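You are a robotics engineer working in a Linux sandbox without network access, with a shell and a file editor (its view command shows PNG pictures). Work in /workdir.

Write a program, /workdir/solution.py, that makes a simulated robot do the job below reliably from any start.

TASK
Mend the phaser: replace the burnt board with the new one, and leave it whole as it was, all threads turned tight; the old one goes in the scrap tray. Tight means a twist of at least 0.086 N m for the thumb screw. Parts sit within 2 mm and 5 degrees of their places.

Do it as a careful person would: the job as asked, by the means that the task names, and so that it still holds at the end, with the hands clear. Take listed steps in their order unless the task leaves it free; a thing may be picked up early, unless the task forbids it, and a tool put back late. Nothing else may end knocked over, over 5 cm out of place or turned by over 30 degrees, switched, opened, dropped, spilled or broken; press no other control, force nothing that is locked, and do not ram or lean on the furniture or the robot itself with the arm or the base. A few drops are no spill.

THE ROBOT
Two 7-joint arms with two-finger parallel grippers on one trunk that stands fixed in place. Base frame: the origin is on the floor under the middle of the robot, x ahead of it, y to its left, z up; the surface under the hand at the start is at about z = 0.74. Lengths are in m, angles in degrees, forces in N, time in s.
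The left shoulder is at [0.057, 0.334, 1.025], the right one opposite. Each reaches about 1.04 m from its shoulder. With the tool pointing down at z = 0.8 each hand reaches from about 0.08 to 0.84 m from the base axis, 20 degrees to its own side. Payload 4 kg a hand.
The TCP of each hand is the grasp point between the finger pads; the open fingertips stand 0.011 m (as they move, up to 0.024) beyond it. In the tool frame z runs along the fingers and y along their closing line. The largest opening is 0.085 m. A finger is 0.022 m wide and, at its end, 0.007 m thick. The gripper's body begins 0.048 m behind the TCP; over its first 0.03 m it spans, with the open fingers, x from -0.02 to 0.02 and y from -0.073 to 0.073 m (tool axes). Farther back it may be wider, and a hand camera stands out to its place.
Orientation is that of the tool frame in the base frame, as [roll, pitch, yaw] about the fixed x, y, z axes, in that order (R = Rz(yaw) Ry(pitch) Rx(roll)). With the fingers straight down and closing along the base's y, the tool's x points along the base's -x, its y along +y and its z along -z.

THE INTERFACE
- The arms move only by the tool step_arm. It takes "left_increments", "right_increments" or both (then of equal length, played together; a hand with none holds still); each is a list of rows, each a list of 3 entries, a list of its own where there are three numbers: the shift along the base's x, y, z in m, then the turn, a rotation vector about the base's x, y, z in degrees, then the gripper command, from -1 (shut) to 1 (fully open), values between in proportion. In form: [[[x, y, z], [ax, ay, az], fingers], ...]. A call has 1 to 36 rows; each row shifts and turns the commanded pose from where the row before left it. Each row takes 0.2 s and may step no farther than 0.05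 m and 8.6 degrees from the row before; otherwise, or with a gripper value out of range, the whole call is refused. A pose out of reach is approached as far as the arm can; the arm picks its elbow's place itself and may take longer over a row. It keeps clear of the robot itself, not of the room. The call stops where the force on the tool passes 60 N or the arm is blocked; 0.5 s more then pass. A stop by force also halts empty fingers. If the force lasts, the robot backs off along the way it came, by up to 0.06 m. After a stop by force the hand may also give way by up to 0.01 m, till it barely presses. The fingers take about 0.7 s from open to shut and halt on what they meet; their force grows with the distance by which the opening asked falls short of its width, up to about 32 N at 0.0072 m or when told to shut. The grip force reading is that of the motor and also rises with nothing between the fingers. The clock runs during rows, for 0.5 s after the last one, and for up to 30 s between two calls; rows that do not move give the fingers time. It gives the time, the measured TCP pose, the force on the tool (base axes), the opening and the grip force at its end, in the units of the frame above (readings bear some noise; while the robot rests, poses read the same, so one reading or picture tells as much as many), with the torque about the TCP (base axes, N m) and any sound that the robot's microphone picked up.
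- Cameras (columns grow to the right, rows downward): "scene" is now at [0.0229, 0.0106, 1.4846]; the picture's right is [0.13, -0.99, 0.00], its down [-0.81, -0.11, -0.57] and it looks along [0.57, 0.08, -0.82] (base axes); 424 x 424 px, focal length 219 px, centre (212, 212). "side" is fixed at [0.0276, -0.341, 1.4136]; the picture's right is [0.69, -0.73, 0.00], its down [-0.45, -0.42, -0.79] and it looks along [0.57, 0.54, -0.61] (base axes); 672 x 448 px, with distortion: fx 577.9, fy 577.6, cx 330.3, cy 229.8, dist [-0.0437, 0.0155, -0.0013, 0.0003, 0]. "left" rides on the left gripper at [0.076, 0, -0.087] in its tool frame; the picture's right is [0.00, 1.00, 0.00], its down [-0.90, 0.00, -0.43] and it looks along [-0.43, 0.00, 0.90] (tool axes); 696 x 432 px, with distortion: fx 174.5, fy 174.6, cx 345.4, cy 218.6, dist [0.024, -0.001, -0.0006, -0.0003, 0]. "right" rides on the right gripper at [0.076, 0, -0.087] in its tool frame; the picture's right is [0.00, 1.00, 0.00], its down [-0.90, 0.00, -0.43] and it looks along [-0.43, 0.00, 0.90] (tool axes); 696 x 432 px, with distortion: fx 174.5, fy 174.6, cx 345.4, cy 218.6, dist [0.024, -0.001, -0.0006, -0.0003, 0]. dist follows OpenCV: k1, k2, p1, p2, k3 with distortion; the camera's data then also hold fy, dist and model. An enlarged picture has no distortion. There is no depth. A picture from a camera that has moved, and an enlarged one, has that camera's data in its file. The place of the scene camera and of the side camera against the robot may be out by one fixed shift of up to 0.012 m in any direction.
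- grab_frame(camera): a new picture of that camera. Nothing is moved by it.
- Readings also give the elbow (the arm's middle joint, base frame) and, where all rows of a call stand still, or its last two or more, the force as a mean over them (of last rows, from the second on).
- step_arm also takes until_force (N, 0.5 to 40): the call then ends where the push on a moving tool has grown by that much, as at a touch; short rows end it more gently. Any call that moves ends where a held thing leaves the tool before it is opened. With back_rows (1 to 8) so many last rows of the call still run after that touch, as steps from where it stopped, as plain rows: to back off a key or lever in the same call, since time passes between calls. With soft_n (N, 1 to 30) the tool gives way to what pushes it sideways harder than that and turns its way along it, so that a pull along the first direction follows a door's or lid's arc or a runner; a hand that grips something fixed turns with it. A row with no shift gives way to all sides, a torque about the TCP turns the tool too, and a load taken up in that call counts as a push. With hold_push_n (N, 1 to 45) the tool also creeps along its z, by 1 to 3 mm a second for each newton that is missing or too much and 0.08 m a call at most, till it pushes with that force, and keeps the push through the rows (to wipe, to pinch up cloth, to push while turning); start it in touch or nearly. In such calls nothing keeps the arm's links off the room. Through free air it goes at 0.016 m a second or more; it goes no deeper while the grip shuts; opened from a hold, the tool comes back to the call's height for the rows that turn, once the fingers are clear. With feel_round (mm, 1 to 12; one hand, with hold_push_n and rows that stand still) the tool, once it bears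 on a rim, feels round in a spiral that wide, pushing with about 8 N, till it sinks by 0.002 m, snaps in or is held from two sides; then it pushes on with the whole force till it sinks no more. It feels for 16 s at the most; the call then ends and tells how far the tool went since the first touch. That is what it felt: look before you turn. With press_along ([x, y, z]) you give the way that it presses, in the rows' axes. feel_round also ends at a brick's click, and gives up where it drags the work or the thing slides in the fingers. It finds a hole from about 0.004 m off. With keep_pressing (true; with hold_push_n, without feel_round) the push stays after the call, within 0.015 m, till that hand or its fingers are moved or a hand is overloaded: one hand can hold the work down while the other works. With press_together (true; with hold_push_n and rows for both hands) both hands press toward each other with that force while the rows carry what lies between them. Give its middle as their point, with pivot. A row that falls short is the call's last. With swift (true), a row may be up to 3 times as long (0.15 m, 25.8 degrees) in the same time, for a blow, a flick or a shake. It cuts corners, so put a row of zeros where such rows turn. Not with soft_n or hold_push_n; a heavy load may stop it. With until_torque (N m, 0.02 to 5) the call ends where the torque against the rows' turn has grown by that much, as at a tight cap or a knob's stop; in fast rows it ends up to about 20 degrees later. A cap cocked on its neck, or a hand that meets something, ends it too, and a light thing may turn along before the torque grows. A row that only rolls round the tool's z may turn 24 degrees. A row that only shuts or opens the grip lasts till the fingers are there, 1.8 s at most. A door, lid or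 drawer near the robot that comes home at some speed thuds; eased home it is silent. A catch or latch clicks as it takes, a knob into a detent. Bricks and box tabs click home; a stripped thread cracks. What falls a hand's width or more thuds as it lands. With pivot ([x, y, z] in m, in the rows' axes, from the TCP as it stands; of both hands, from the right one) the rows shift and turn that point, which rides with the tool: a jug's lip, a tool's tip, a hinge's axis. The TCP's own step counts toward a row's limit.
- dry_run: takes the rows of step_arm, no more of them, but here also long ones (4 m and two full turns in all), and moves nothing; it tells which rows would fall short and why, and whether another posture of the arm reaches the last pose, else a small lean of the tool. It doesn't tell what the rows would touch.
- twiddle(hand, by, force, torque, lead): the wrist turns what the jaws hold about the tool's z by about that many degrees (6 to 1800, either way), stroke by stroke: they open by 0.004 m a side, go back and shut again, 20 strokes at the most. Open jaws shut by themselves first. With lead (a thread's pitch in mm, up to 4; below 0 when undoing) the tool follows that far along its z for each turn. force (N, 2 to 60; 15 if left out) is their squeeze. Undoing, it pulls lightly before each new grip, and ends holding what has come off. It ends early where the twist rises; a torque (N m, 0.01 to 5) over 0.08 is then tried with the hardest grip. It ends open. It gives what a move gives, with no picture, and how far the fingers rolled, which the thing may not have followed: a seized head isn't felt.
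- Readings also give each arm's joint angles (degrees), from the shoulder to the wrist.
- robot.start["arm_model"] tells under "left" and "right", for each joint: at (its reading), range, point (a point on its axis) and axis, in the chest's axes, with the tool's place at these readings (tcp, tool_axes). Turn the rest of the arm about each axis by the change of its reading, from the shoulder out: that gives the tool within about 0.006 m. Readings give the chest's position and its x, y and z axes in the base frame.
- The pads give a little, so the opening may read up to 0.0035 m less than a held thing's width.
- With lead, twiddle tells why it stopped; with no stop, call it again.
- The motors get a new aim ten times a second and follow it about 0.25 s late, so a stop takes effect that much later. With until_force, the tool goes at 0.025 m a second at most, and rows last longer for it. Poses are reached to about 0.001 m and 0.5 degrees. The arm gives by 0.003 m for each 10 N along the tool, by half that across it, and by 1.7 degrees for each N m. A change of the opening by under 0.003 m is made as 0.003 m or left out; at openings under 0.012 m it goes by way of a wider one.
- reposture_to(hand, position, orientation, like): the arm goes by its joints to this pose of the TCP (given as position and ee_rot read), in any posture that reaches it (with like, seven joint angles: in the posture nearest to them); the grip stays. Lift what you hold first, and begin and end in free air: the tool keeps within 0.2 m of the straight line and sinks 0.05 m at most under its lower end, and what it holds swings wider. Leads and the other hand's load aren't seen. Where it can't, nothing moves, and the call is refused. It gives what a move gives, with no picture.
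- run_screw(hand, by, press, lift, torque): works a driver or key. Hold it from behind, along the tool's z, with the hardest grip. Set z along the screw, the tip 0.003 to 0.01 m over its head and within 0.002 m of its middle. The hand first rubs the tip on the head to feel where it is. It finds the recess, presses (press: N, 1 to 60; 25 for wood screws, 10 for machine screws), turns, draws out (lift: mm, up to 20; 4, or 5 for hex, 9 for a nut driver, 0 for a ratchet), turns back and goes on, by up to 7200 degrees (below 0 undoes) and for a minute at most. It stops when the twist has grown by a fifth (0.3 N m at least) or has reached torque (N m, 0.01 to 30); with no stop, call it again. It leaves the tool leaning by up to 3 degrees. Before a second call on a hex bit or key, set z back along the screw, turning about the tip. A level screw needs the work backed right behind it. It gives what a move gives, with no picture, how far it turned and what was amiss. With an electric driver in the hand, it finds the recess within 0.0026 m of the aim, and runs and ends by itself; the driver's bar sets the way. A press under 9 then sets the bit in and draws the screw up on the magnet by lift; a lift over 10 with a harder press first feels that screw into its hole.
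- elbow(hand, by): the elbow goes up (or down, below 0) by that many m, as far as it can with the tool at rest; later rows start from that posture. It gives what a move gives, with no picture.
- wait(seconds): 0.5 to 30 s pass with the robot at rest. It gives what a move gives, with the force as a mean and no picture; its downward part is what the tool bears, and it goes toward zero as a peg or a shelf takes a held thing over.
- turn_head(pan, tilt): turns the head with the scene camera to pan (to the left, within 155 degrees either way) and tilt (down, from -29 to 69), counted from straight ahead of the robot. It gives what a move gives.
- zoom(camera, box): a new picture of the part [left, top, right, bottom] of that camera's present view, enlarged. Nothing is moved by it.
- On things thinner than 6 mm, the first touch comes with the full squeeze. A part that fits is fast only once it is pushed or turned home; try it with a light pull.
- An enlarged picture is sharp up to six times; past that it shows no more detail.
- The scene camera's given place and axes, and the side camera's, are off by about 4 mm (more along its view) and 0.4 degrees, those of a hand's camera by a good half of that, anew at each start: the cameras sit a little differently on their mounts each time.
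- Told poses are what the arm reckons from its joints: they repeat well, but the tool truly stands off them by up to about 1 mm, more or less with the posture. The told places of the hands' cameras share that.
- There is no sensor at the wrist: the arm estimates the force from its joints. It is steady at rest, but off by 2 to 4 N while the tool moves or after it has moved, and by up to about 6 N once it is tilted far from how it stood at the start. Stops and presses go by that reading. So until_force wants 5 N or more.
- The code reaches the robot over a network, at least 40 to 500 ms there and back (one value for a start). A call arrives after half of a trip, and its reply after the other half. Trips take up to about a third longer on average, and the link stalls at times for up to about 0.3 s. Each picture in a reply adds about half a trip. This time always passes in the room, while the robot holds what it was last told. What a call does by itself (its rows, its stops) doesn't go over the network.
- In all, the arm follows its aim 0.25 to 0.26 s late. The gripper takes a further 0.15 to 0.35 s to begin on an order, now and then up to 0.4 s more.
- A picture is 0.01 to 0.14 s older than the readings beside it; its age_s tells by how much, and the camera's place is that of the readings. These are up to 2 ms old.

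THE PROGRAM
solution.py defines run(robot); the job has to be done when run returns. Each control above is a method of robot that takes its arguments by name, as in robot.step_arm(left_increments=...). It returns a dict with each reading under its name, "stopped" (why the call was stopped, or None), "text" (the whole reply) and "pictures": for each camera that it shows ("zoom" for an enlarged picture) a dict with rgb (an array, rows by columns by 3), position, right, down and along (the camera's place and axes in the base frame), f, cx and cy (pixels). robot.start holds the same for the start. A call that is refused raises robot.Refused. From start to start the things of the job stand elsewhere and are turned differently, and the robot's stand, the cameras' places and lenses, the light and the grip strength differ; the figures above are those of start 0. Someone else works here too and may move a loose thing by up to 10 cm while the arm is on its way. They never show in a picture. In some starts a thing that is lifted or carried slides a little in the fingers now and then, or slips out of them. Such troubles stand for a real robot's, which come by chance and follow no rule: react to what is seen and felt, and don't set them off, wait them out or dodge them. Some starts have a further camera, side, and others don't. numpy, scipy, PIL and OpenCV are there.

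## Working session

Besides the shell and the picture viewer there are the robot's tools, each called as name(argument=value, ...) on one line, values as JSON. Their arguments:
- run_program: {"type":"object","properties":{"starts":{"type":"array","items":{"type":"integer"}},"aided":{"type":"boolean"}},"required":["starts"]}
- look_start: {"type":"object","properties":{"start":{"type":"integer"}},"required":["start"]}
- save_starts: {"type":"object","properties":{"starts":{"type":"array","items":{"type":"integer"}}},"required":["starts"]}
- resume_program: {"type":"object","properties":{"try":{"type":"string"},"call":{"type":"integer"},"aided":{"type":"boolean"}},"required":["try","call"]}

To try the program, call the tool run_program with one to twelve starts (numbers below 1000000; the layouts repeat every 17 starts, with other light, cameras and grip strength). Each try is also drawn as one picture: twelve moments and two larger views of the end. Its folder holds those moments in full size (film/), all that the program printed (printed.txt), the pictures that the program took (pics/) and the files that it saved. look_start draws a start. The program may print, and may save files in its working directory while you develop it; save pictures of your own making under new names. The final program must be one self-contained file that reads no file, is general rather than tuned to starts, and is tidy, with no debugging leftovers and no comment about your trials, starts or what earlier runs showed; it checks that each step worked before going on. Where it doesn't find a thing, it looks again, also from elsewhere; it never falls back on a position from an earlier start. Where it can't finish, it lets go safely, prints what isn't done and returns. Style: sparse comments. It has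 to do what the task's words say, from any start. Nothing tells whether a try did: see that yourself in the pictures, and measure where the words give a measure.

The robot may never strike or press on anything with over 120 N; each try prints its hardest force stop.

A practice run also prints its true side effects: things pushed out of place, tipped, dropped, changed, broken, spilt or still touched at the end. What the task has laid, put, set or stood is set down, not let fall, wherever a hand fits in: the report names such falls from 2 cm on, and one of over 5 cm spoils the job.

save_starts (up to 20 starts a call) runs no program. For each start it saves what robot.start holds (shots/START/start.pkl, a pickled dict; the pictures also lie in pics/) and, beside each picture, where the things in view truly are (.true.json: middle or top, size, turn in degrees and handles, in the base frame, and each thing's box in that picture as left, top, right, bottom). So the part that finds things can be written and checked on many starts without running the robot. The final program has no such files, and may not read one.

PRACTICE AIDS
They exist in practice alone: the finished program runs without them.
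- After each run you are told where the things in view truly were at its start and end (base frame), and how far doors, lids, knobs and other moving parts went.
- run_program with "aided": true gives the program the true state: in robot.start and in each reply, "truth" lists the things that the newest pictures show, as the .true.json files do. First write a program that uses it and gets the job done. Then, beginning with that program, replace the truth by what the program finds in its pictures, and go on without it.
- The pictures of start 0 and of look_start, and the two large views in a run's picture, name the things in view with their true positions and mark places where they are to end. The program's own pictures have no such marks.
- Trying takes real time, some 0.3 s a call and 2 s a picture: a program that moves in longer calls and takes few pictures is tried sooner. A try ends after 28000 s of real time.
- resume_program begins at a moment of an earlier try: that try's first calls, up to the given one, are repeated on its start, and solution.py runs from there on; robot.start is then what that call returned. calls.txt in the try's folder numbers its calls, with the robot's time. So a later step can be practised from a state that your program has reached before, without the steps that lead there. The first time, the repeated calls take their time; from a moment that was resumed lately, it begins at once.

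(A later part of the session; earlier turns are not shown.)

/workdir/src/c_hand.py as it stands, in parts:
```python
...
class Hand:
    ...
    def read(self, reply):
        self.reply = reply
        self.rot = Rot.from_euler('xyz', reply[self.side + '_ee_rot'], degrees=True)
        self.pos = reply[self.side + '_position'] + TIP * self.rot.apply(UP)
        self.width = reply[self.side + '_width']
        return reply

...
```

resume_program(try="025_start38", call=167)

```text
start 38: the program ran to its end; ended at 494 s after 10 calls; force stops 0; side effects: fp board is still touched; picture: runs/027_start38/film.png
truly, at the start (base frame, m): back plate middle [0.7, -0.06, 0.813], turned -90.0 degrees; new board middle [0.589, 0.098, 0.752], turned 140.0 degrees; thumb screw middle [0.7, -0.007, 0.813], turned -90.0 degrees; thumb screw middle [0.7, -0.112, 0.813], turned -90.0 degrees; scrap top [0.762, -0.243, 0.744], turned -90.0 degrees; bone top nut middle [0.665, 0.351, 0.753], turned 0.0 degrees; bush nut middle [0.645, 0.399, 0.752], turned -39.0 degrees; screw block middle [0.655, -0.23, 0.749], turned -90.0 degrees; bush washer middle [0.683, 0.399, 0.757], turned -90.0 degrees; pole piece middle [0.682, -0.346, 0.759], turned -90.0 degrees; bush nut middle [0.645, 0.441, 0.752], turned -56.0 degrees; pole piece middle [0.682, -0.378, 0.759], turned -90.0 degrees; fittings board middle [0.665, 0.435, 0.748], turned -90.0 degrees; pole piece middle [0.682, -0.41, 0.759], turned -90.0 degrees; bush washer middle [0.683, 0.441, 0.757], turned -90.0 degrees; pole piece middle [0.718, -0.346, 0.759], turned -90.0 degrees
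truly, at the end (base frame, m): back plate middle [0.546, -0.06, 0.748], turned -90.0 degrees; new board middle [0.701, -0.045, 0.792], turned -90.0 degrees; thumb screw middle [0.657, -0.207, 0.759], turned 100.0 degrees; thumb screw middle [0.657, -0.251, 0.759], turned 93.0 degrees; burnt board middle [0.743, -0.241, 0.756], turned -95.0 degrees; scrap top [0.762, -0.243, 0.744], turned -90.0 degrees; phaser pedal middle [0.701, -0.059, 0.783], turned -90.0 degrees; screw block middle [0.657, -0.23, 0.749], turned -90.0 degrees; scrap tray middle [0.762, -0.243, 0.751], turned -90.0 degrees; leaflet middle [0.962, -0.05, 0.873], turned -88.0 degrees; pole piece middle [0.682, -0.346, 0.759], turned -90.0 degrees; pole piece middle [0.718, -0.346, 0.759], turned -90.0 degrees; pole piece middle [0.682, -0.378, 0.759], turned -90.0 degrees; pole piece middle [0.718, -0.378, 0.759], turned -90.0 degrees; pole block middle [0.7, -0.394, 0.748], turned -90.0 degrees; maple spacer middle [0.786, -0.398, 0.754], turned -90.0 degrees
 [699.5 -45.6 821.6] [-1.3, -0.8, 5.1] [0.1, -0.02, 0.05] []
[-0.7 -0.4 -3. ] [699.4 -45.6 821.6] [-1.0, -1.1, 7.3] [0.1, -0.05, 0.07] []
[-1.1 -1.  -6. ] [699.3 -45.6 821.6] [-1.9, -0.5, 11.0] [0.02, -0.04, 0.01] []
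[-2.1 -1.2 -9. ] [699.  -45.5 821.3] [-1.5, -0.7, 13.7] [-0.06, -0.06, 0.05] []
[ -2.9  -1.6 -12. ] [698.4 -45.8 815.5] [0.2, 1.3, 12.6] [-0.1, -0.04, 0.14] ['heard: snap']
[ -2.8  -0.9 -15. ] [698.4 -45.9 815.5] [-1.2, -0.1, 14.7] [-0.05, -0.02, 0.16] []
[ -3.4  -1.  -18. ] [698.4 -45.8 815.5] [-2.8, -0.8, 18.6] [-0.07, 0.01, 0.17] []
[ -4.8  -1.4 -18. ] [698.3 -45.8 815.5] [1.4, 0.2, 16.9] [-0.1, -0.07, 0.17] []
[ -4.   -1.2 -21. ] [698.3 -45.8 815.4] [-2.4, -1.1, 21.5] [-0.12, -0.03, 0.17] []
[ -5.2  -1.8 -21. ] [698.2 -45.9 815.4] [0.1, 0.5, 20.5] [-0.11, -0.08, 0.16] []
```

```bash
cd /workdir && cat > solution.py <<'E'
import cv2, numpy as np
np.set_printoptions(precision=1, suppress=True)
def run(robot):
    ims = []
    def show(r):
        z = robot.zoom(camera='right', box=[200, 150, 490, 330]); ims.append(cv2.resize(z['pictures']['zoom']['rgb'], (426, 264)))
        t = z['truth']['things'] if isinstance(z['truth'], dict) else z['truth']
        print('R', np.array(r['right_position']) * 1000, r['right_wrist_force'], 'L', np.array(r['left_position']) * 1000, r['left_wrist_force'], [l for l in r['text'].split('\n') if 'heard' in l], [(a['centre'], a.get('tilt')) for a in t if a['name'] in ('phaser pedal',)])
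    show(robot.step_arm(left_increments=[[[0, 0, -0.004], [0, 0, 0], 0.049 / 0.0425 - 1], [[0, 0, 0], [0, 0, 0], 0.049 / 0.0425 - 1]]))
    for k in range(5):
        show(robot.step_arm(right_increments=[[[0, 0, 0.002], [0, 0, 0], -1]] * 2))
    cv2.imwrite('sheet.png', np.vstack([np.hstack(ims[:3]), np.hstack(ims[3:])])[:, :, ::-1])
E
```

```text
(no output)
```

resume_program(try="025_start43", call=124, aided=true)

```text
start 43: the program ran to its end; ended at 418 s after 12 calls; force stops 0; side effects: fp case was pushed out of place; fp case is still touched; fp burnt is still touched; picture: runs/028_start43/film.png
truly, at the start (base frame, m): back plate middle [0.7, -0.11, 0.813], turned -90.0 degrees; new board middle [0.602, 0.044, 0.752], turned 147.0 degrees; thumb screw middle [0.7, -0.057, 0.813], turned -90.0 degrees; thumb screw middle [0.7, -0.162, 0.813], turned -90.0 degrees; scrap top [0.762, -0.293, 0.744], turned -90.0 degrees; screw block middle [0.655, -0.28, 0.749], turned -90.0 degrees; phaser pedal middle [0.7, -0.11, 0.783], turned -90.0 degrees; pole piece middle [0.682, -0.396, 0.759], turned -90.0 degrees; bone top nut middle [0.665, 0.301, 0.753], turned 0.0 degrees; pole piece middle [0.682, -0.428, 0.759], turned -90.0 degrees; pole piece middle [0.718, -0.396, 0.759], turned -90.0 degrees; pole piece middle [0.682, -0.46, 0.759], turned -90.0 degrees; bush nut middle [0.645, 0.349, 0.752], turned -39.0 degrees; pole piece middle [0.718, -0.428, 0.759], turned -90.0 degrees; pole block middle [0.7, -0.444, 0.748], turned -90.0 degrees; bush washer middle [0.683, 0.349, 0.757], turned -90.0 degrees
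truly, at the end (base frame, m): back plate middle [0.546, -0.112, 0.748], turned -90.0 degrees; new board middle [0.602, 0.044, 0.752], turned 147.0 degrees; thumb screw middle [0.653, -0.258, 0.759], turned 94.0 degrees; thumb screw middle [0.653, -0.302, 0.759], turned 69.0 degrees; burnt board middle [0.7, -0.096, 0.81], turned -90.0 degrees; scrap top [0.762, -0.293, 0.744], turned -90.0 degrees; phaser pedal middle [0.7, -0.11, 0.798], turned -90.0 degrees; screw block middle [0.654, -0.28, 0.749], turned -91.0 degrees; scrap tray middle [0.762, -0.293, 0.751], turned -90.0 degrees; leaflet middle [1.0, -0.075, 0.873], turned -99.0 degrees; pole piece middle [0.718, -0.396, 0.759], turned -90.0 degrees; pole piece middle [0.682, -0.396, 0.759], turned -90.0 degrees; pole piece middle [0.718, -0.428, 0.759], turned -90.0 degrees; pole piece middle [0.682, -0.428, 0.759], turned -90.0 degrees; pole block middle [0.7, -0.444, 0.748], turned -90.0 degrees; bone top nut middle [0.665, 0.301, 0.753], turned 0.0 degrees
R [702.2 -96.7 815.8] [0.7, -0.7, 1.0] L [702.5 -50.4 827.7] [-0.5, 0.9, 8.2] [] [([0.7, -0.11, 0.783], 0)]
R [701.5 -96.8 817. ] [0.6, -0.6, -4.3] L [703.7 -50.2 827. ] [1.6, 0.4, 7.5] [] [([0.7, -0.11, 0.787], 5)]
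R [701.8 -96.8 822.5] [-1.4, -0.2, -4.1] L [702.5 -50.8 824.8] [2.6, -0.1, 2.9] [] [([0.7, -0.11, 0.789], 6)]
R [701.5 -96.  827.2] [-1.6, 1.0, -3.2] L [702.1 -50.1 823.5] [1.4, 0.3, 2.9] [] [([0.7, -0.109, 0.793], 9)]
R [702.2 -96.  830.5] [-0.6, 1.3, -3.6] L [702.7 -49.7 823.9] [2.2, 0.3, 3.8] [] [([0.7, -0.111, 0.795], 10)]
R [702.  -96.6 834.4] [-0.3, -1.5, -3.5] L [702.4 -49.8 823.7] [2.3, 1.7, 4.4] [] [([0.7, -0.11, 0.798], 13)]
```

View /workdir/runs/028_start43/sheet.png

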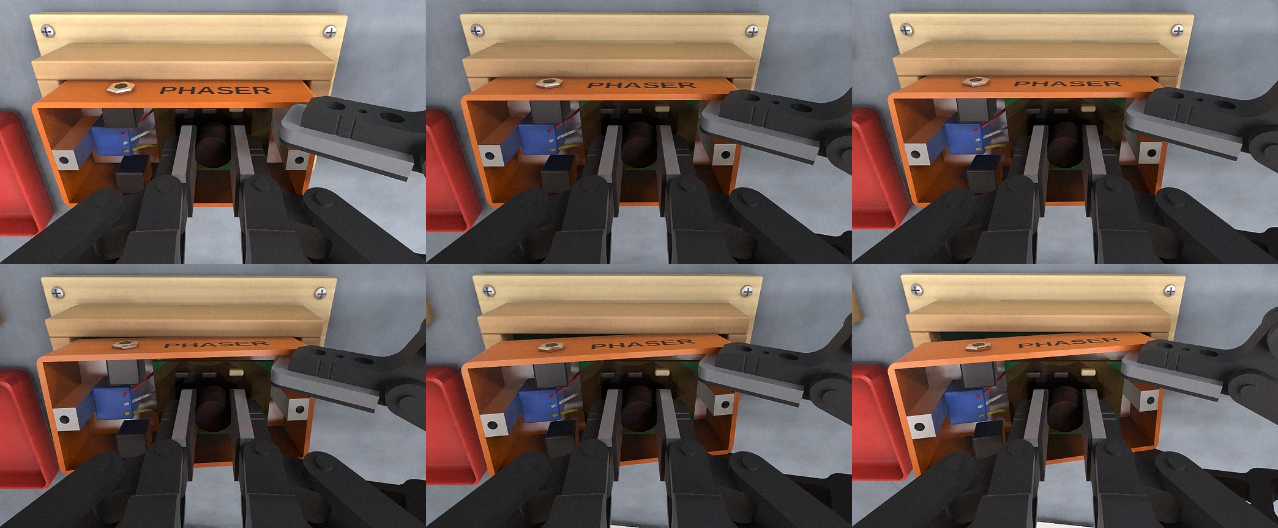

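```bash
cd /workdir && python - <<'E'
s=open('solution.py').read()
s=s.replace("[[[0, 0, -0.004], [0, 0, 0], 0.049 / 0.0425 - 1], ","[[[0, 0, -0.004], [0, 0, 0], 0.049 / 0.0425 - 1]] * 5 + [")
open('solution.py','w').write(s)
E
```

```text
(no output)
```

resume_program(try="025_start43", call=124, aided=true)

```text
start 43: the program ran to its end; ended at 420 s after 12 calls; force stops 0; side effects: fp case is still touched; fp burnt is still touched; picture: runs/029_start43/film.png
truly, at the start (base frame, m): back plate middle [0.7, -0.11, 0.813], turned -90.0 degrees; new board middle [0.602, 0.044, 0.752], turned 147.0 degrees; thumb screw middle [0.7, -0.057, 0.813], turned -90.0 degrees; thumb screw middle [0.7, -0.162, 0.813], turned -90.0 degrees; scrap top [0.762, -0.293, 0.744], turned -90.0 degrees; screw block middle [0.655, -0.28, 0.749], turned -90.0 degrees; phaser pedal middle [0.7, -0.11, 0.783], turned -90.0 degrees; pole piece middle [0.682, -0.396, 0.759], turned -90.0 degrees; bone top nut middle [0.665, 0.301, 0.753], turned 0.0 degrees; pole piece middle [0.682, -0.428, 0.759], turned -90.0 degrees; pole piece middle [0.718, -0.396, 0.759], turned -90.0 degrees; pole piece middle [0.682, -0.46, 0.759], turned -90.0 degrees; bush nut middle [0.645, 0.349, 0.752], turned -39.0 degrees; pole piece middle [0.718, -0.428, 0.759], turned -90.0 degrees; pole block middle [0.7, -0.444, 0.748], turned -90.0 degrees; bush washer middle [0.683, 0.349, 0.757], turned -90.0 degrees
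truly, at the end (base frame, m): back plate middle [0.546, -0.112, 0.748], turned -90.0 degrees; new board middle [0.602, 0.044, 0.752], turned 147.0 degrees; thumb screw middle [0.653, -0.258, 0.759], turned 94.0 degrees; thumb screw middle [0.653, -0.302, 0.759], turned 69.0 degrees; burnt board middle [0.7, -0.096, 0.811], turned -90.0 degrees; scrap top [0.762, -0.293, 0.744], turned -90.0 degrees; phaser pedal middle [0.7, -0.11, 0.783], turned -90.0 degrees; screw block middle [0.654, -0.28, 0.749], turned -91.0 degrees; scrap tray middle [0.762, -0.293, 0.751], turned -90.0 degrees; leaflet middle [1.0, -0.075, 0.873], turned -99.0 degrees; pole piece middle [0.718, -0.396, 0.759], turned -90.0 degrees; pole piece middle [0.682, -0.396, 0.759], turned -90.0 degrees; pole piece middle [0.718, -0.428, 0.759], turned -90.0 degrees; pole piece middle [0.682, -0.428, 0.759], turned -90.0 degrees; pole block middle [0.7, -0.444, 0.748], turned -90.0 degrees; maple spacer middle [0.786, -0.448, 0.754], turned -90.0 degrees
R [702.  -96.7 815.9] [0.2, -0.8, 0.9] L [706.  -50.4 821.7] [2.6, -0.5, 18.0] [] [([0.7, -0.11, 0.783], 0)]
R [701.4 -96.7 817.2] [-0.3, 0.1, -5.6] L [705.3 -50.5 821.6] [0.6, 0.3, 18.7] [] [([0.7, -0.11, 0.785], 1)]
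R [702.2 -96.3 823.1] [-0.5, 0.3, 0.2] L [705.4 -50.7 821.4] [1.2, 0.3, 18.6] ['heard: pop'] [([0.7, -0.11, 0.783], 0)]
R [702.1 -96.4 826.8] [0.4, 0.0, -1.9] L [705.4 -50.7 821.4] [1.1, 0.3, 18.7] [] [([0.7, -0.11, 0.783], 0)]
R [702.5 -96.8 831.1] [0.5, 0.0, -1.6] L [705.4 -50.7 821.4] [1.1, 0.1, 18.8] [] [([0.7, -0.11, 0.783], 0)]
R [702.7 -96.3 835. ] [0.3, -0.1, -1.8] L [705.3 -50.8 821.4] [1.3, 0.3, 18.7] [] [([0.7, -0.11, 0.783], 0)]
```

```bash
cd /workdir && ls && wc -l src/*.py && cat src/a_head.py src/c_hand.py
```

```text
dev
lst.py
m.png
m1.png
m2.png
m3.png
mont.py
pics
runs
shots
solution.py
src
start0
   57 src/a_head.py
  213 src/b_see.py
  138 src/b_things.py
  162 src/c_hand.py
  515 src/d_job.py
 1085 total
"""Mend the phaser: open it, swap the burnt board for the new one, close it and tighten both thumb screws."""
from collections import namedtuple
from contextlib import suppress
from itertools import product

import cv2
import numpy as np
from scipy.optimize import least_squares
from scipy.spatial.transform import Rotation as Rot

TABLE = 0.74
UP = np.array([0.0, 0.0, 1.0])
DOWN = Rot.from_euler('xyz', [180, 0, 180], degrees=True)
TIP = 0.024     # from the TCP out to the fingertips
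WRIST = 0.3335  # from the fingertips back to the wrist's centre
CAMERA = np.array([0.0757, 0, -0.0872 - TIP])  # from the fingertips, in tool axes
REACH = 0.726   # from the shoulder to the wrist's centre, with the elbow still bent


class Stuck(Exception):
    """The job can't go on."""


class Lost(Exception):
    """The held thing has left the fingers. Carries the hand, the thing and its last pose."""


class Pose(namedtuple('Pose', 'xy z yaw')):
    """Where a thing stands. At yaw 0 its long side runs along y."""

    def point(self, x=0.0, y=0.0, z=0.0):
        return at(self.xy + turned(self.yaw) @ [x, y], self.z + z)

    def moved(self, x=0.0, y=0.0, z=0.0):
        return Pose(self.point(x, y)[:2], self.z + z, self.yaw)


def turned(yaw):
    c, s = np.cos(np.radians(yaw)), np.sin(np.radians(yaw))
    return np.array([[c, -s], [s, c]])


def wrap(angle, period=360.0):
    return (angle + period / 2) % period - period / 2


def at(xy, z):
    return np.array([xy[0], xy[1], z])


def apart(a, b):
    return float(np.linalg.norm(np.asarray(a)[:2] - np.asarray(b)[:2]))


def attitude(yaw, lean=(0, 0)):
    """The tool pointing down, turned by yaw, then leant by a level rotation vector."""
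    return Rot.from_rotvec([lean[0], lean[1], 0], degrees=True) * Rot.from_euler('z', yaw, degrees=True) * DOWN


Held = namedtuple('Held', 'thing offset yaw')


class Hand:
    """One arm. Its positions are those of the point between the fingertips."""

    def __init__(self, robot, side):
        self.robot, self.side = robot, side
        self.sign = 1 if side == 'left' else -1
        self.shoulder = np.array([0.06, 0.335 * self.sign, 1.025])
        self.camera_shift = np.zeros(3)
        self.held = None
        self.read(robot.wait(seconds=0.5))
        self.opening = self.width
        self.sync()
        self.wide = View(robot.grab_frame(camera=side)['pictures'][side])
        self.camera_axes = self.rot.inv().apply(self.wide.axes)
        self.camera_offset = self.pos + self.rot.apply(CAMERA) - self.wide.position

    def read(self, reply):
        self.reply = reply
        self.rot = Rot.from_euler('xyz', reply[self.side + '_ee_rot'], degrees=True)
        self.pos = reply[self.side + '_position'] + TIP * self.rot.apply(UP)
        self.width = reply[self.side + '_width']
        return reply

    def sync(self):
        """Take the measured pose for the commanded one."""
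        self.aim, self.aim_rot = self.pos.copy(), self.rot
        tilt = np.cross(-UP, self.rot.apply(UP))[:2]
        self.lean = tilt * np.degrees(np.arcsin(min(np.linalg.norm(tilt), 1))) / max(np.linalg.norm(tilt), 1e-9)
        upright = Rot.from_rotvec([*-self.lean, 0], degrees=True) * self.rot * DOWN.inv()
        about = self.sign * (140 - self.reply[self.side + '_joint angles'][6])
        self.yaw = about + wrap(upright.as_rotvec(degrees=True)[2] - about)

    def yaw_for(self, yaw, period=360.0):
        """The smallest equivalent of a yaw that the wrist can roll to, or None."""
        options = [y for y in wrap(yaw, period) + period * np.arange(-2, 3) if -15 <= y * self.sign <= 280]
        return min(options, key=abs, default=None)

    def reaches(self, point, lean=(0, 0)):
        return np.linalg.norm(point - WRIST * attitude(0, lean).apply(UP) - self.shoulder) <= REACH

    def lean_for(self, point, axis=None):
        """The least lean, about a given level axis or the best one, that brings a point within reach."""
        away = (point - self.shoulder)[:2]
        best = np.array([away[1], -away[0]]) / np.linalg.norm(away)
        axis = best if axis is None else axis * np.copysign(1, axis @ best)
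        return next((angle * axis for angle in np.arange(0, 45, 0.25) if self.reaches(point, angle * axis)), 45 * axis)

    def row(self, point=None, rot=None):
        """The row that takes the commanded pose there."""
        point, rot = self.aim if point is None else point, self.aim_rot if rot is None else rot
        turn = np.round((rot * self.aim_rot.inv()).as_rotvec(degrees=True), 1)
        rot = Rot.from_rotvec(turn, degrees=True) * self.aim_rot
        swing = TIP * (rot.apply(UP) - self.aim_rot.apply(UP))
        shift = np.round(point - self.aim - swing, 4)
        self.aim, self.aim_rot = self.aim + shift + swing, rot
        return [shift.tolist(), turn.tolist(), float(np.clip(self.opening / 0.0425 - 1, -1, 1))]

    def rows(self, point=None, yaw=None, lean=None, step=0.03, turn=8.0):
        start, yaw0, lean0 = self.aim.copy(), self.yaw, self.lean
        point = start if point is None else np.asarray(point, float)
        self.yaw = yaw0 if yaw is None else yaw
        self.lean = lean0 if lean is None else np.asarray(lean, float)
        angle = abs(self.yaw - yaw0) + np.linalg.norm(self.lean - lean0)
        count = max(1, int(np.ceil(max(np.linalg.norm(point - start) / step, angle / turn))))
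        return [self.row(start + t * (point - start), attitude(yaw0 + t * (self.yaw - yaw0), lean0 + t * (self.lean - lean0)))
                for t in np.arange(1, count + 1) / count]

    def roll_rows(self, yaw, rise=0.0):
        """Quick rows that only roll about the tool's z."""
        count = max(1, int(np.ceil(abs(yaw - self.yaw) / 23.5)))
        turn, self.yaw = Rot.from_euler('z', (self.yaw - yaw) / count, degrees=True), yaw
        return [self.row(point, self.aim_rot * turn) for point in np.linspace(self.aim, self.aim + rise * UP, count + 1)[1:]]

    def grip_row(self, opening):
        self.opening = opening
        return [self.row()]

    def play(self, rows, **options):
        """Run rows; tells whether they were stopped."""
        for first in range(0, len(rows), 36):
            stopped = self.read(self.robot.step_arm(**{self.side + '_increments': rows[first:first + 36]}, **options))['stopped']
            if stopped:
                self.sync()
            if self.held and (self.width < 0.008 or 'left the tool' in (stopped or '')):
                lost, self.held = Lost(self, self.held.thing, self.carried()), None
                raise lost
            if stopped:
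                return True
        return False

    def go(self, rows):
        if self.play(rows + [self.row()]):
            raise Stuck(f'the {self.side} arm was stopped ({self.reply["stopped"]})')

    def move(self, point=None, yaw=None, lean=None, step=0.03):
        self.go(self.rows(point, yaw, lean, step))

    def roll(self, yaw):
        if abs(yaw - self.yaw) > 1:
            self.go(self.roll_rows(yaw))

    def grip(self, opening):
        if opening > 0:
            self.held = None
        self.play(self.grip_row(opening))

    def settle(self, point):
        """Go to a point and trim off what the arm misses it by."""
        self.move(point, step=0.01)
        for _ in range(3):
            if apart(self.pos, point) < 0.0003:
                break
            self.aim[:2] += 0.7 * (self.pos - self.aim)[:2]
            self.move(point)

    def touch(self, z, force=6, step=0.002):
        """Go down to a height; tells whether something was met first."""
        met = self.play(self.rows(at(self.aim, z), step=step), until_force=force)
        if self.pos[2] > self.aim[2] + 0.0012:
            met = True
            self.move(at(self.aim, self.pos[2]))
        return met

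    def wiggle(self, radius=0.002):
        """Circle out from the commanded place and back."""
        middle = self.aim.copy()
        radii = radius * np.interp(range(24), (-1, 9, 17, 23), (0, 1, 1, 0))
        self.go([self.row(middle + at(turned(45 * k) @ [r, 0], 0)) for k, r in enumerate(radii)])

    def twiddle(self, **options):
        self.read(self.robot.twiddle(hand=self.side, **options))
        self.sync()
        return self.reply['stopped'] or ''

    def hold(self, thing, pose):
        """Note where a gripped thing sits in the fingers."""
        self.held = Held(thing, self.rot.inv().apply(pose.point() - self.pos), pose.yaw - self.yaw)

    def carried(self):
        point = self.pos + self.rot.apply(self.held.offset)
        return Pose(point[:2], point[2], self.yaw + self.held.yaw)

    def grip_for(self, pose):
        """The fingertips' place, yaw and lean that bring the held thing to a pose, as level as it is now."""
        yaw = self.yaw_for(pose.yaw - self.held.yaw)
        yaw = self.yaw + wrap(pose.yaw - self.held.yaw - self.yaw) if yaw is None else yaw
        lean = turned(yaw - self.yaw) @ self.lean
        return pose.point() - attitude(yaw, lean).apply(self.held.offset), yaw, lean

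    def look(self, point=None, half=None):
        """A picture from the hand's camera, enlarged round a point if one is given."""
        if point is None:
            picture = self.robot.grab_frame(camera=self.side)['pictures'][self.side]
        else:
            self.wide.position, self.wide.axes = self.pos + self.rot.apply(CAMERA), self.rot.apply(self.camera_axes)
            picture = self.robot.zoom(camera=self.side, box=self.wide.box(point, half))['pictures']['zoom']
        return View(picture, self.camera_offset + self.rot.apply(self.camera_shift), (self.pos - TIP * self.rot.apply(UP), self.rot, self.width))
```

```bash
cd /workdir && cat src/d_job.py
```

```text
STROKE = 270.0
SEARCH = [np.zeros(2)] + [turned(angle) @ [radius, 0] for radius in (0.001, 0.002) for angle in (0, 180, 90, 270)]
TORQUE, PUSH = 0.15, 32


class Job:
    def __init__(self, robot):
        self.robot = robot
        self.right, self.left = self.hands = Hand(robot, 'right'), Hand(robot, 'left')
        self.pedal = None
        self.seen = {}

    # Moving about

    def park(self, hand):
        home = np.array([0.36, 0.36 * hand.sign, 1.03])
        if np.linalg.norm(hand.aim - home) > 0.01:
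            if hand.aim[2] < RIM + 0.04:
                hand.move(at(hand.aim, RIM + 0.04))
            hand.roll(0)
            hand.move(home, 0, (0, 0), step=0.045)

    def travel(self, hand, goal, yaw=None, lean=None, hang=0.0, radius=0.05):
        """Cross the table low, rising only over the pedal, and stop above a goal."""
        self.park(self.left if hand is self.right else self.right)
        start, yaw0, lean0 = hand.aim.copy(), hand.yaw, hand.lean
        yaw, lean = yaw0 if yaw is None else yaw, lean0 if lean is None else np.asarray(lean, float)
        pace = 0.02 if hand.held else 0.035
        count = int(np.ceil(max(np.linalg.norm(goal - start) / pace, (abs(yaw - yaw0) + np.linalg.norm(lean - lean0)) / 8, 1)))
        t = np.linspace(0, 1, count + 1)[:, None]
        path = start + t * (goal - start)
        local = np.abs((path[:, :2] - self.pedal.xy) @ turned(self.pedal.yaw)) - [0.05, 0.08]
        floor = hang + np.where(np.linalg.norm(np.maximum(local, 0), axis=1) < radius, RIM + 0.022, TABLE + 0.04)
        gaps = np.linalg.norm(path[:, None, :2] - path[None, :, :2], axis=-1)
        path[:, 2] = np.maximum(path[:, 2], (floor - np.maximum(gaps - pace, 0)).max(1))
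        rows = hand.rows(path[0], step=0.01) if path[0, 2] > start[2] + 0.001 else []
        for point, share in zip(path[1:], t[1:, 0]):
            rows += hand.rows(point, yaw0 + share * (yaw - yaw0), lean0 + share * (lean - lean0), step=0.045, turn=8.4)
        hand.go(rows)

    def hover(self, hand, point, yaw=0.0):
        if abs(yaw - hand.yaw) > 40:
            hand.move(at(hand.aim, max(hand.aim[2], TABLE + 0.06)))
            hand.roll(yaw)
        self.travel(hand, point, yaw, hand.lean_for(point))

    def nearer(self, *points):
        """The hand that reaches all of these points with the least lean."""
        return min(self.hands, key=lambda hand: max(np.linalg.norm(hand.lean_for(point)) for point in points))

    # Looking

    def overview(self, point=(0.55, 0.0), half=0.42):
        """An enlarged picture from the head, with both arms out of its way."""
        for hand in self.hands:
            self.park(hand)
        self.robot.turn_head(pan=float(np.degrees(np.arctan2(point[1], point[0]))), tilt=50)
        wide = View(self.robot.grab_frame(camera='scene')['pictures']['scene'])
        return View(self.robot.zoom(camera='scene', box=wide.box(at(point, TABLE), half))['pictures']['zoom'])

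    def find(self, thing, guess, within=0.45):
        """Search from the head, then with it turned, then from the hands."""
        def views():
            yield self.overview()
            yield self.overview(guess.xy, 0.25)
            for side in (1, -1):
                yield self.overview((0.55, 0.25 * side), 0.3)
            for hand in self.hands:
                hand.move([0.45, 0.12 * hand.sign, 1.03])
                yield hand.look(at(guess.xy, TABLE), 0.4)
                self.park(hand)

        for view in views():
            pose = spot(view, thing, guess, within)
            if pose and (self.pedal is None or pose.xy[0] < self.pedal.xy[0] + 0.19):
                self.seen[thing.name] = pose
                return pose
        raise Stuck(f"the {thing.name} can't be found")

    def locate(self, hand, thing, guess=None):
        """Hover over a thing and measure it, following it if it has been moved."""
        guess = guess or self.seen[thing.name]
        for attempt in range(6):
            aside = turned(120 * attempt) @ [-0.025, 0] * (attempt > 1)
            self.hover(hand, at(guess.xy + aside, guess.z + 0.07))
            view = hand.look(guess.point(), thing.half)
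            pose = measure(view, thing, guess)
            if pose and thing is NEW_BOARD:
                pose = long_end(view, pose)
            if pose and apart(pose.xy, guess.xy) < 0.02:
                self.seen[thing.name] = pose
                return pose
            guess = pose or spot(hand.look(), thing, guess, 0.14) or self.find(thing, guess)
        raise Stuck(f"the {thing.name} can't be made out")

    def calibrate(self, hand):
        """Learn where the hand's camera truly sits, by seeing the pedal from opposite sides."""
        guess = self.pedal._replace(z=PLATE_ON)
        hand.grip(0.085)
        for attempt in range(4):
            self.hover(hand, guess.point(z=0.075 + 0.008 * attempt))
            views = []
            for yaw in (hand.sign * (180 - 10 * attempt), 0):
                hand.roll(yaw)
                views.append(hand.look(guess.point(), 0.085))
            poses = [measure(view, PEDAL, guess, 0.008) for view in views]
            if all(poses) and abs(poses[0].z - poses[1].z) < 0.002:
                hand.camera_shift += camera_error(views, CLOSED, poses, PLATE_ON)
                return self.locate(hand, PEDAL, guess)._replace(z=RIM)
        raise Stuck("the pedal can't be made out")

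    def probe(self, hand, point, force=6):
        """Press the shut fingers down on a point; tells how far above it they were stopped."""
        hand.grip(0)
        self.travel(hand, point + 0.012 * UP, lean=hand.lean_for(point + 0.012 * UP))
        hand.touch(point[2] - 0.001 * force, force)
        height = hand.pos[2] - 0.008 * np.sin(np.radians(np.linalg.norm(hand.lean))) - point[2]
        hand.move(hand.aim + 0.012 * UP)
        return height

    def see_case(self, hand):
        """Measure the open pedal from above."""
        for attempt in range(3):
            self.hover(hand, self.pedal.point(0.012 * attempt, SOCKETS_AT / 2, 0.07))
            view = hand.look(self.pedal.point(), 0.08)
            pose, share = fit(view, CASE, self.pedal, 0.004, 3)
            if share > 0.5:
                self.pedal = pose
                return view
        raise Stuck("the open pedal can't be made out")

    def free_spot(self, hands, radius):
        """The bare piece of table nearest to the pedal that these hands reach."""
        plan = Plan(self.overview(), self.pedal.xy, 0.45, TABLE, 0.004)
        distance = np.linalg.norm(plan.grid[..., :2] - self.pedal.xy, axis=-1)
        before = plan.grid[..., 0] < self.pedal.xy[0]
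        colour = np.dstack([plan.warm / 0.09, plan.yellow / 0.09, plan.light / 0.45])
        table = np.median(colour[plan.seen & before & (distance > 0.1) & (distance < 0.2)], axis=0)
        bare = plan.seen & (np.abs(colour - table).max(-1) < 1) & (np.abs(plan.light - cv2.medianBlur(plan.light, 5)) < 0.15)
        room = cv2.distanceTransform(np.pad(bare, 1).astype(np.uint8), cv2.DIST_L2, 5)[1:-1, 1:-1] * plan.cell
        fits = before & (room > radius + 0.025)
        for point in plan.grid[fits][np.argsort(distance[fits])]:
            if point[0] > 0.3 and all(hand.reaches(point + 0.1 * UP) for hand in hands):
                return point[:2]
        raise Stuck('there is no free place on the table')

    # Handling

    def pick(self, hand, thing, pose, yaw, lean):
        """Grip a thing that has just been measured; tells whether it is held."""
        grasp, loose = thing.grasp, pose.z == thing.down
        hand.grip(grasp.opening)
        hand.roll(yaw)
        hand.move(pose.point(z=grasp.grip + 0.022), yaw, lean)
        hand.touch(pose.z + grasp.grip, 8, 0.004)
        low = hand.pos[2] < pose.z + grasp.grip + 0.004
        if low and (not loose or measure_near(hand.look(pose.point(), thing.half), thing, pose)):
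            hand.settle(pose.point(z=grasp.grip))
            hand.grip(0)
            if abs(hand.width - grasp.width) < 0.003:
                hand.hold(thing, pose)
                return True
            hand.grip(grasp.opening)
        hand.move(pose.point(z=grasp.grip + 0.03))
        return False

    def pick_for(self, hand, thing, seat):
        """Pick a thing off the table in such a way that this hand can also seat it; tells whether it is held."""
        pose, ways = self.locate(hand, thing), []
        for flip, angle in product((0, 180), np.arange(-12, 12.1, 0.5)):
            start, end = hand.yaw_for(pose.yaw + flip), hand.yaw_for(seat.yaw + flip)
            if None not in (start, end):
                first, last = angle * turned(start)[:, 1], angle * turned(end)[:, 1]
                if hand.reaches(pose.point(z=0.05), first) and hand.reaches(at(seat.xy, RIM + 0.036), last):
                    ways.append((abs(angle) + abs(start) / 400 + abs(end) / 200, start, first))
        if ways:
            return self.pick(hand, thing, pose, *min(ways, key=lambda way: way[0])[1:])
        return self.bring_nearer(thing)

    def bring_nearer(self, thing):
        """Move a thing that lies awkwardly far off to a free place by the pedal."""
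        hand = self.nearer(self.seen[thing.name].point(z=0.05))
        place = self.free_spot(self.hands, thing.grasp.radius)
        pose = self.locate(hand, thing)
        lean = hand.lean_for(pose.point(z=0.03), turned(pose.yaw)[:, 1] if thing is PLATE else None)
        across = np.degrees(np.arctan2(lean[1], lean[0])) - 90 if lean.any() else pose.yaw
        raised = thing._replace(grasp=thing.grasp._replace(grip=thing.grasp.top / 2))
        if self.pick(hand, raised, pose, hand.yaw_for(across, 180), lean):
            self.set_down(hand, Pose(place, thing.down, pose.yaw))
        return False

    def carry(self, hand, pose, above):
        grasp = hand.held.thing.grasp
        goal, yaw, lean = hand.grip_for(pose)
        self.travel(hand, goal + above * UP, yaw, lean, grasp.grip + grasp.hang, grasp.radius)
        if hand.aim[2] > goal[2] + above + 0.002:
            hand.move(goal + above * UP, step=0.01)

    def check_grip(self, hand):
        """See where the held thing sits in the fingers now; tells whether it could be seen."""
        thing = hand.held.thing
        pose = measure_near(hand.look(hand.carried().point(), thing.half), thing, hand.carried())
        if pose:
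            hand.hold(thing, pose)
        return pose is not None

    def insert(self, hand, pose, depth, slack):
        """Lower the held part into its seat, trying round about if it catches; tells whether it got there."""
        goal, yaw, lean = hand.grip_for(pose)
        hand.move(goal + (depth + 0.004) * UP, yaw, lean, step=0.01)
        for offset in SEARCH:
            hand.settle(goal + at(offset, depth + 0.002))
            hand.touch(goal[2] - 0.004)
            if hand.pos[2] < goal[2] + slack:
                return True
            hand.move(at(hand.aim, goal[2] + depth + 0.003))
        return False

    def plug_in(self, hand, seat):
        """Ease the held board's plugs into the sockets' mouths and push; tells whether they went in."""
        goal, yaw, lean = hand.grip_for(seat)
        hand.move(goal + 0.012 * UP, yaw, lean, step=0.01)
        for offset in SEARCH[:5]:
            hand.settle(goal + at(offset, 0.009))
            hand.move(goal + at(offset, 0.0035), step=0.001)
            hand.wiggle()
            hand.touch(goal[2] - 0.001 * PUSH, PUSH - 5)
            if hand.pos[2] < goal[2] + 0.003:
                return True
            hand.move(goal + at(offset, 0.01), step=0.003)
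        return False

    def release(self, hand, thing):
        hand.grip(thing.grasp.opening)
        hand.move(hand.aim + 0.025 * UP)

    def set_down(self, hand, pose):
        """Carry the held thing to a place and let go of it where it stands."""
        thing = hand.held.thing
        self.carry(hand, pose, 0.012)
        hand.touch(hand.grip_for(pose)[0][2] - 0.008)
        self.seen[thing.name] = hand.carried()._replace(z=pose.z)
        self.release(hand, thing)

    def put_back(self, hand):
        """Lay the held thing down where it came from, so that it can be taken afresh."""
        self.set_down(hand, self.seen[hand.held.thing.name])
        return False

    def retrieve(self, hand, thing, pose):
        """Find a thing that has slipped out of the fingers."""
        hand.grip(0.085)
        hand.move(at(hand.aim, RIM + 0.07))
        hand.look(), hand.look(at(pose.xy, TABLE), 0.15)
        if thing is SCREW:
            self.overview(pose.xy, 0.2)
            raise Stuck('a screw was dropped')
        self.locate(hand, thing, pose._replace(z=thing.down))

    def patiently(self, step, *arguments):
        """Repeat a step, which looks afresh each time, until it reports success."""
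        dropped = None
        for _ in range(8):
            try:
                if dropped:
                    self.retrieve(*dropped)
                    dropped = None
                if step(*arguments):
                    return
            except Lost as lost:
                dropped = lost.args
        raise Stuck('it failed time and again')

    # The screws

    def screw_hand(self, side):
        return self.nearer(self.pedal.point(0, side * SCREW_AT, 0.025))

    def see_head(self, hand, guess, lean):
        """Measure a standing screw from just above it, or give None."""
        hand.grip(BY_HEAD.opening)
        hand.roll(0)
        self.travel(hand, guess.point(z=0.036), 0, lean)
        return measure_head(hand.look(guess.point(z=0.012), 0.04), guess)

    def strokes(self, hand, count, way):
        """Spin a loose screw, clockwise from above if way is 1, following its thread."""
        ends = sorted((0, hand.sign * STROKE), reverse=way > 0)
        for _ in range(count):
            rows = hand.grip_row(BY_HEAD.opening) + hand.roll_rows(ends[0]) + [hand.row()] + hand.grip_row(0)
            hand.go(rows + hand.roll_rows(ends[1], -way * PITCH * STROKE / 360))

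    def undo_screw(self, side):
        hand, seat = self.screw_hand(side), self.pedal.moved(0, side * SCREW_AT)._replace(z=PLATE_ON)
        lean = hand.lean_for(seat.point(z=0.02))
        screw = self.see_head(hand, seat, lean)
        if not screw or not self.pick(hand, SCREW, screw, 0, lean):
            return False
        hand.held = None
        self.strokes(hand, 8, -1)
        if not any('come off' in hand.twiddle(by=-720, lead=-PITCH * 1000) for _ in range(4)):
            raise Stuck("a thumb screw doesn't come out")
        hand.opening = 0
        hand.move(hand.aim + 0.012 * UP, step=0.004)
        hand.roll(0)
        hand.hold(SCREW, Pose(hand.pos[:2], hand.pos[2] - BY_HEAD.grip, 0))
        self.park_screw(hand, side)
        return True

    def park_screw(self, hand, side):
        """Stand the held screw in its hole in the block."""
        for _ in range(5):
            block = self.seen[BLOCK.name]
            self.carry(hand, block.moved(0, side * PARKED_AT)._replace(yaw=0), 0.045)
            found = measure(hand.look(block.point(), BLOCK.half), BLOCK, block)
            self.seen[BLOCK.name] = found or spot(hand.look(), BLOCK, block, 0.14) or block
            if found and apart(found.xy, block.xy) < 0.02:
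                self.check_grip(hand)
                if self.insert(hand, found.moved(0, side * PARKED_AT)._replace(yaw=0), SHANK, SHANK / 2):
                    return self.release(hand, SCREW)
        raise Stuck("a thumb screw doesn't go into the block")

    def start_screw(self, hand, side):
        """Take a screw from the block and stand it on its thread; gives the hole's pose, or None."""
        seat = self.pedal.moved(0, side * SCREW_AT)._replace(z=PLATE_ON, yaw=0)
        lean = hand.lean_for(seat.point(z=0.023))
        screw = self.see_head(hand, self.locate(hand, BLOCK).moved(0, side * PARKED_AT)._replace(yaw=0), lean)
        if not screw or not self.pick(hand, SCREW, screw, 0, lean):
            return None
        self.carry(hand, seat, 0.03)
        hole, share = fit(hand.look(seat.point(z=0.015), 0.04), HOLE, seat, 0.003, 0)
        hole = hole if share > 0.5 else seat
        if self.check_grip(hand) and self.insert(hand, hole.moved(z=THREAD), SHANK - THREAD, 0.002):
            return hole
        return self.park_screw(hand, side)

    def fit_screw(self, side):
        hand = self.screw_hand(side)
        hole = self.start_screw(hand, side)
        if not hole:
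            return False
        hand.grip(BY_HEAD.opening)
        hand.move(lean=hand.lean_for(hole.point(z=0.02)))
        hand.settle(hole.point(z=THREAD + BY_HEAD.grip))
        self.strokes(hand, 7, 1)
        if not any('torque asked' in hand.twiddle(by=900, lead=PITCH * 1000, torque=TORQUE) for _ in range(4)):
            raise Stuck("a thumb screw doesn't tighten")
        self.release(hand, SCREW)
        if self.probe(hand, hole.point(z=HEAD_TOP)) < 0.002:
            return True
        self.patiently(self.undo_screw, side)
        return False

    # The plate

    def take_plate_off(self):
        if PLATE.name in self.seen:
            return True
        hand = self.nearer(self.pedal.point(z=0.04))
        place = Pose(self.free_spot([hand], BY_PAD.radius), PLATE_DOWN, self.pedal.yaw)
        hand.grip(0.085)
        plate = self.locate(hand, PEDAL)
        if not self.pick(hand, PLATE, plate, plate.yaw, hand.lean_for(plate.point(z=0.026), turned(plate.yaw)[:, 1])):
            return False
        self.set_down(hand, place)
        return True

    def put_plate_on(self):
        hand = self.nearer(self.seen[PLATE.name].point(z=0.05), self.pedal.point(z=0.04))
        hand.grip(0.085)
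        self.see_case(hand)
        seat = self.pedal._replace(z=PLATE_ON)
        if not self.pick_for(hand, PLATE, seat):
            return False
        self.carry(hand, seat, 0.012)
        if not (self.check_grip(hand) and self.insert(hand, seat, 0.0025, 0.001)):
            return self.put_back(hand)
        self.release(hand, PLATE)
        height = self.probe(hand, seat.point(z=BY_PAD.top))
        hand.grip(0.085)
        plate = self.locate(hand, PEDAL, seat)
        if height < 0.0013 and apart(plate.xy, seat.xy) < 0.004 and abs(plate.yaw - seat.yaw) < 3:
            self.pedal = plate._replace(z=RIM)
            return True
        del self.seen[PLATE.name]
        self.patiently(self.take_plate_off)
        return False

    # The boards

    def brace(self):
        """Press the pedal down with the left fingers on its rim, so that it stays in its jig."""
        hand, end = self.left, turned(self.pedal.yaw)[:, 1]
        yaw, lean = self.pedal.yaw + 90, -60 * turned(self.pedal.yaw)[:, 0]
        press = self.pedal.point(0, 0.047) + attitude(yaw, lean).apply([0.011, 0, 0.003])
        hand.opening = 0.049
        hand.move(press + at(0.08 * end, 0.07), yaw, lean, step=0.04)
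        hand.move(press + 0.01 * UP, step=0.02)
        if not hand.touch(press[2] - 0.006):
            raise Stuck("the pedal's rim isn't felt")
        hand.move(hand.aim - 0.004 * UP)

    def unbrace(self):
        self.left.move(self.left.aim + 0.012 * UP)
        self.left.move(self.left.aim + at(0.08 * turned(self.pedal.yaw)[:, 1], 0.06))
        self.left.move([0.36, 0.36, 1.03], 0, (0, 0), step=0.045)

    def pull_burnt_board(self, hand):
        view = self.see_case(hand)
        seats = [self.pedal.moved(0, way * SOCKETS_AT, BOARD_IN - RIM) for way in (1, -1)]
        shares = [fit(view, BOARD, seat, 0.001, 0)[1] for seat in seats]
        board = seats[np.argmax(shares)]
        lean = hand.lean_for(board.point(z=0.05), turned(board.yaw)[:, 1])
        if not self.pick(hand, BURNT_BOARD, board, board.yaw, lean):
            return False
        self.brace()
        try:
            hand.move(hand.aim + 0.016 * UP, step=0.002)
        finally:
            self.unbrace()
        return True

    def scrap_burnt_board(self):
        hand = self.right
        hand.grip(0.085)
        if BURNT_BOARD.name in self.seen:
            board = self.locate(hand, BURNT_BOARD)
            held = self.pick(hand, BURNT_BOARD, board, 0, hand.lean_for(board.point(z=0.03)))
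        else:
            held = self.pull_burnt_board(hand)
        if not held:
            return False
        for _ in range(4):
            tray = self.seen[TRAY.name]
            self.carry(hand, tray._replace(z=SCRAP.down), 0.04)
            found = spot(hand.look(), TRAY, tray, 0.14)
            self.seen[TRAY.name] = found or tray
            if found and apart(found.xy, tray.xy) < 0.015:
                self.set_down(hand, found._replace(z=SCRAP.down))
                hand.grip(0.085)
                return spot(hand.look(found.point(), 0.08), SCRAP, self.seen[SCRAP.name], 0.05) is not None
        raise Stuck("the scrap tray can't be made out")

    def see_sockets(self, hand):
        """The pose that a board takes in the empty sockets, with y toward the long one."""
        view = self.see_case(hand)
        for case in (self.pedal, self.pedal._replace(yaw=self.pedal.yaw + 180)):
            if fit(view, SOCKETS, case, 0.001, 0)[1] > 0.45:
                return case.moved(0, SOCKETS_AT, BOARD_IN - RIM)
        return None

    def fit_new_board(self):
        hand = self.nearer(self.seen[NEW_BOARD.name].point(z=0.05), self.pedal.point(z=0.036))
        hand.grip(0.05)
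        seat = self.see_sockets(hand)
        if not seat or not self.pick_for(hand, NEW_BOARD, seat):
            return False
        self.carry(hand, seat, 0.035)
        if not (self.check_grip(hand) and self.plug_in(hand, seat)):
            return self.put_back(hand)
        self.release(hand, NEW_BOARD)
        cap = seat.point(z=BY_CAP.top)
        hand = min((hand, *self.hands), key=lambda hand: np.linalg.norm(hand.lean_for(cap + 0.012 * UP)))
        for _ in range(3):
            self.probe(hand, cap, PUSH)
            if self.probe(hand, cap) < 0.001:
                return True
        raise Stuck("the new board doesn't go home")

    # The whole job

    def look_round(self):
        self.pedal = self.find(PEDAL._replace(spot=spot_pedals), Pose(np.array([0.4, 0.0]), PLATE_ON, 0))._replace(z=RIM)
        view = self.overview()
        for thing in (BLOCK, TRAY, NEW_BOARD):
            guess = self.pedal._replace(z=thing.down)
            self.seen[thing.name] = spot(view, thing, guess, 0.45) or self.find(thing, guess)
        for hand in (self.left, self.right):
            self.pedal = self.calibrate(hand)
        return True

    def steps(self):
        return [('finding the parts', self.look_round),
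                ('undoing the right screw', self.undo_screw, -1),
                ('undoing the left screw', self.undo_screw, 1),
                ('taking the plate off', self.take_plate_off),
                ('scrapping the burnt board', self.scrap_burnt_board),
                ('fitting the new board', self.fit_new_board),
                ('putting the plate on', self.put_plate_on),
                ('tightening the left screw', self.fit_screw, 1),
                ('tightening the right screw', self.fit_screw, -1)]

    def withdraw(self):
        """Set down whatever is held, and take both hands clear."""
        for hand in self.hands:
            with suppress(Stuck, Lost, self.robot.Refused):
                if hand.held:
                    hand.touch(TABLE)
            with suppress(Stuck, self.robot.Refused):
                hand.grip(min(hand.width + 0.012, 0.085))
                self.park(hand)


def run(robot):
    job = Job(robot)
    steps = job.steps()
    try:
        while steps:
            job.patiently(*steps[0][1:])
            del steps[0]
    except (Stuck, robot.Refused) as trouble:
        print(f'Stopped: {trouble}. Not done: {", ".join(step[0] for step in steps)}.')
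    job.withdraw()
```

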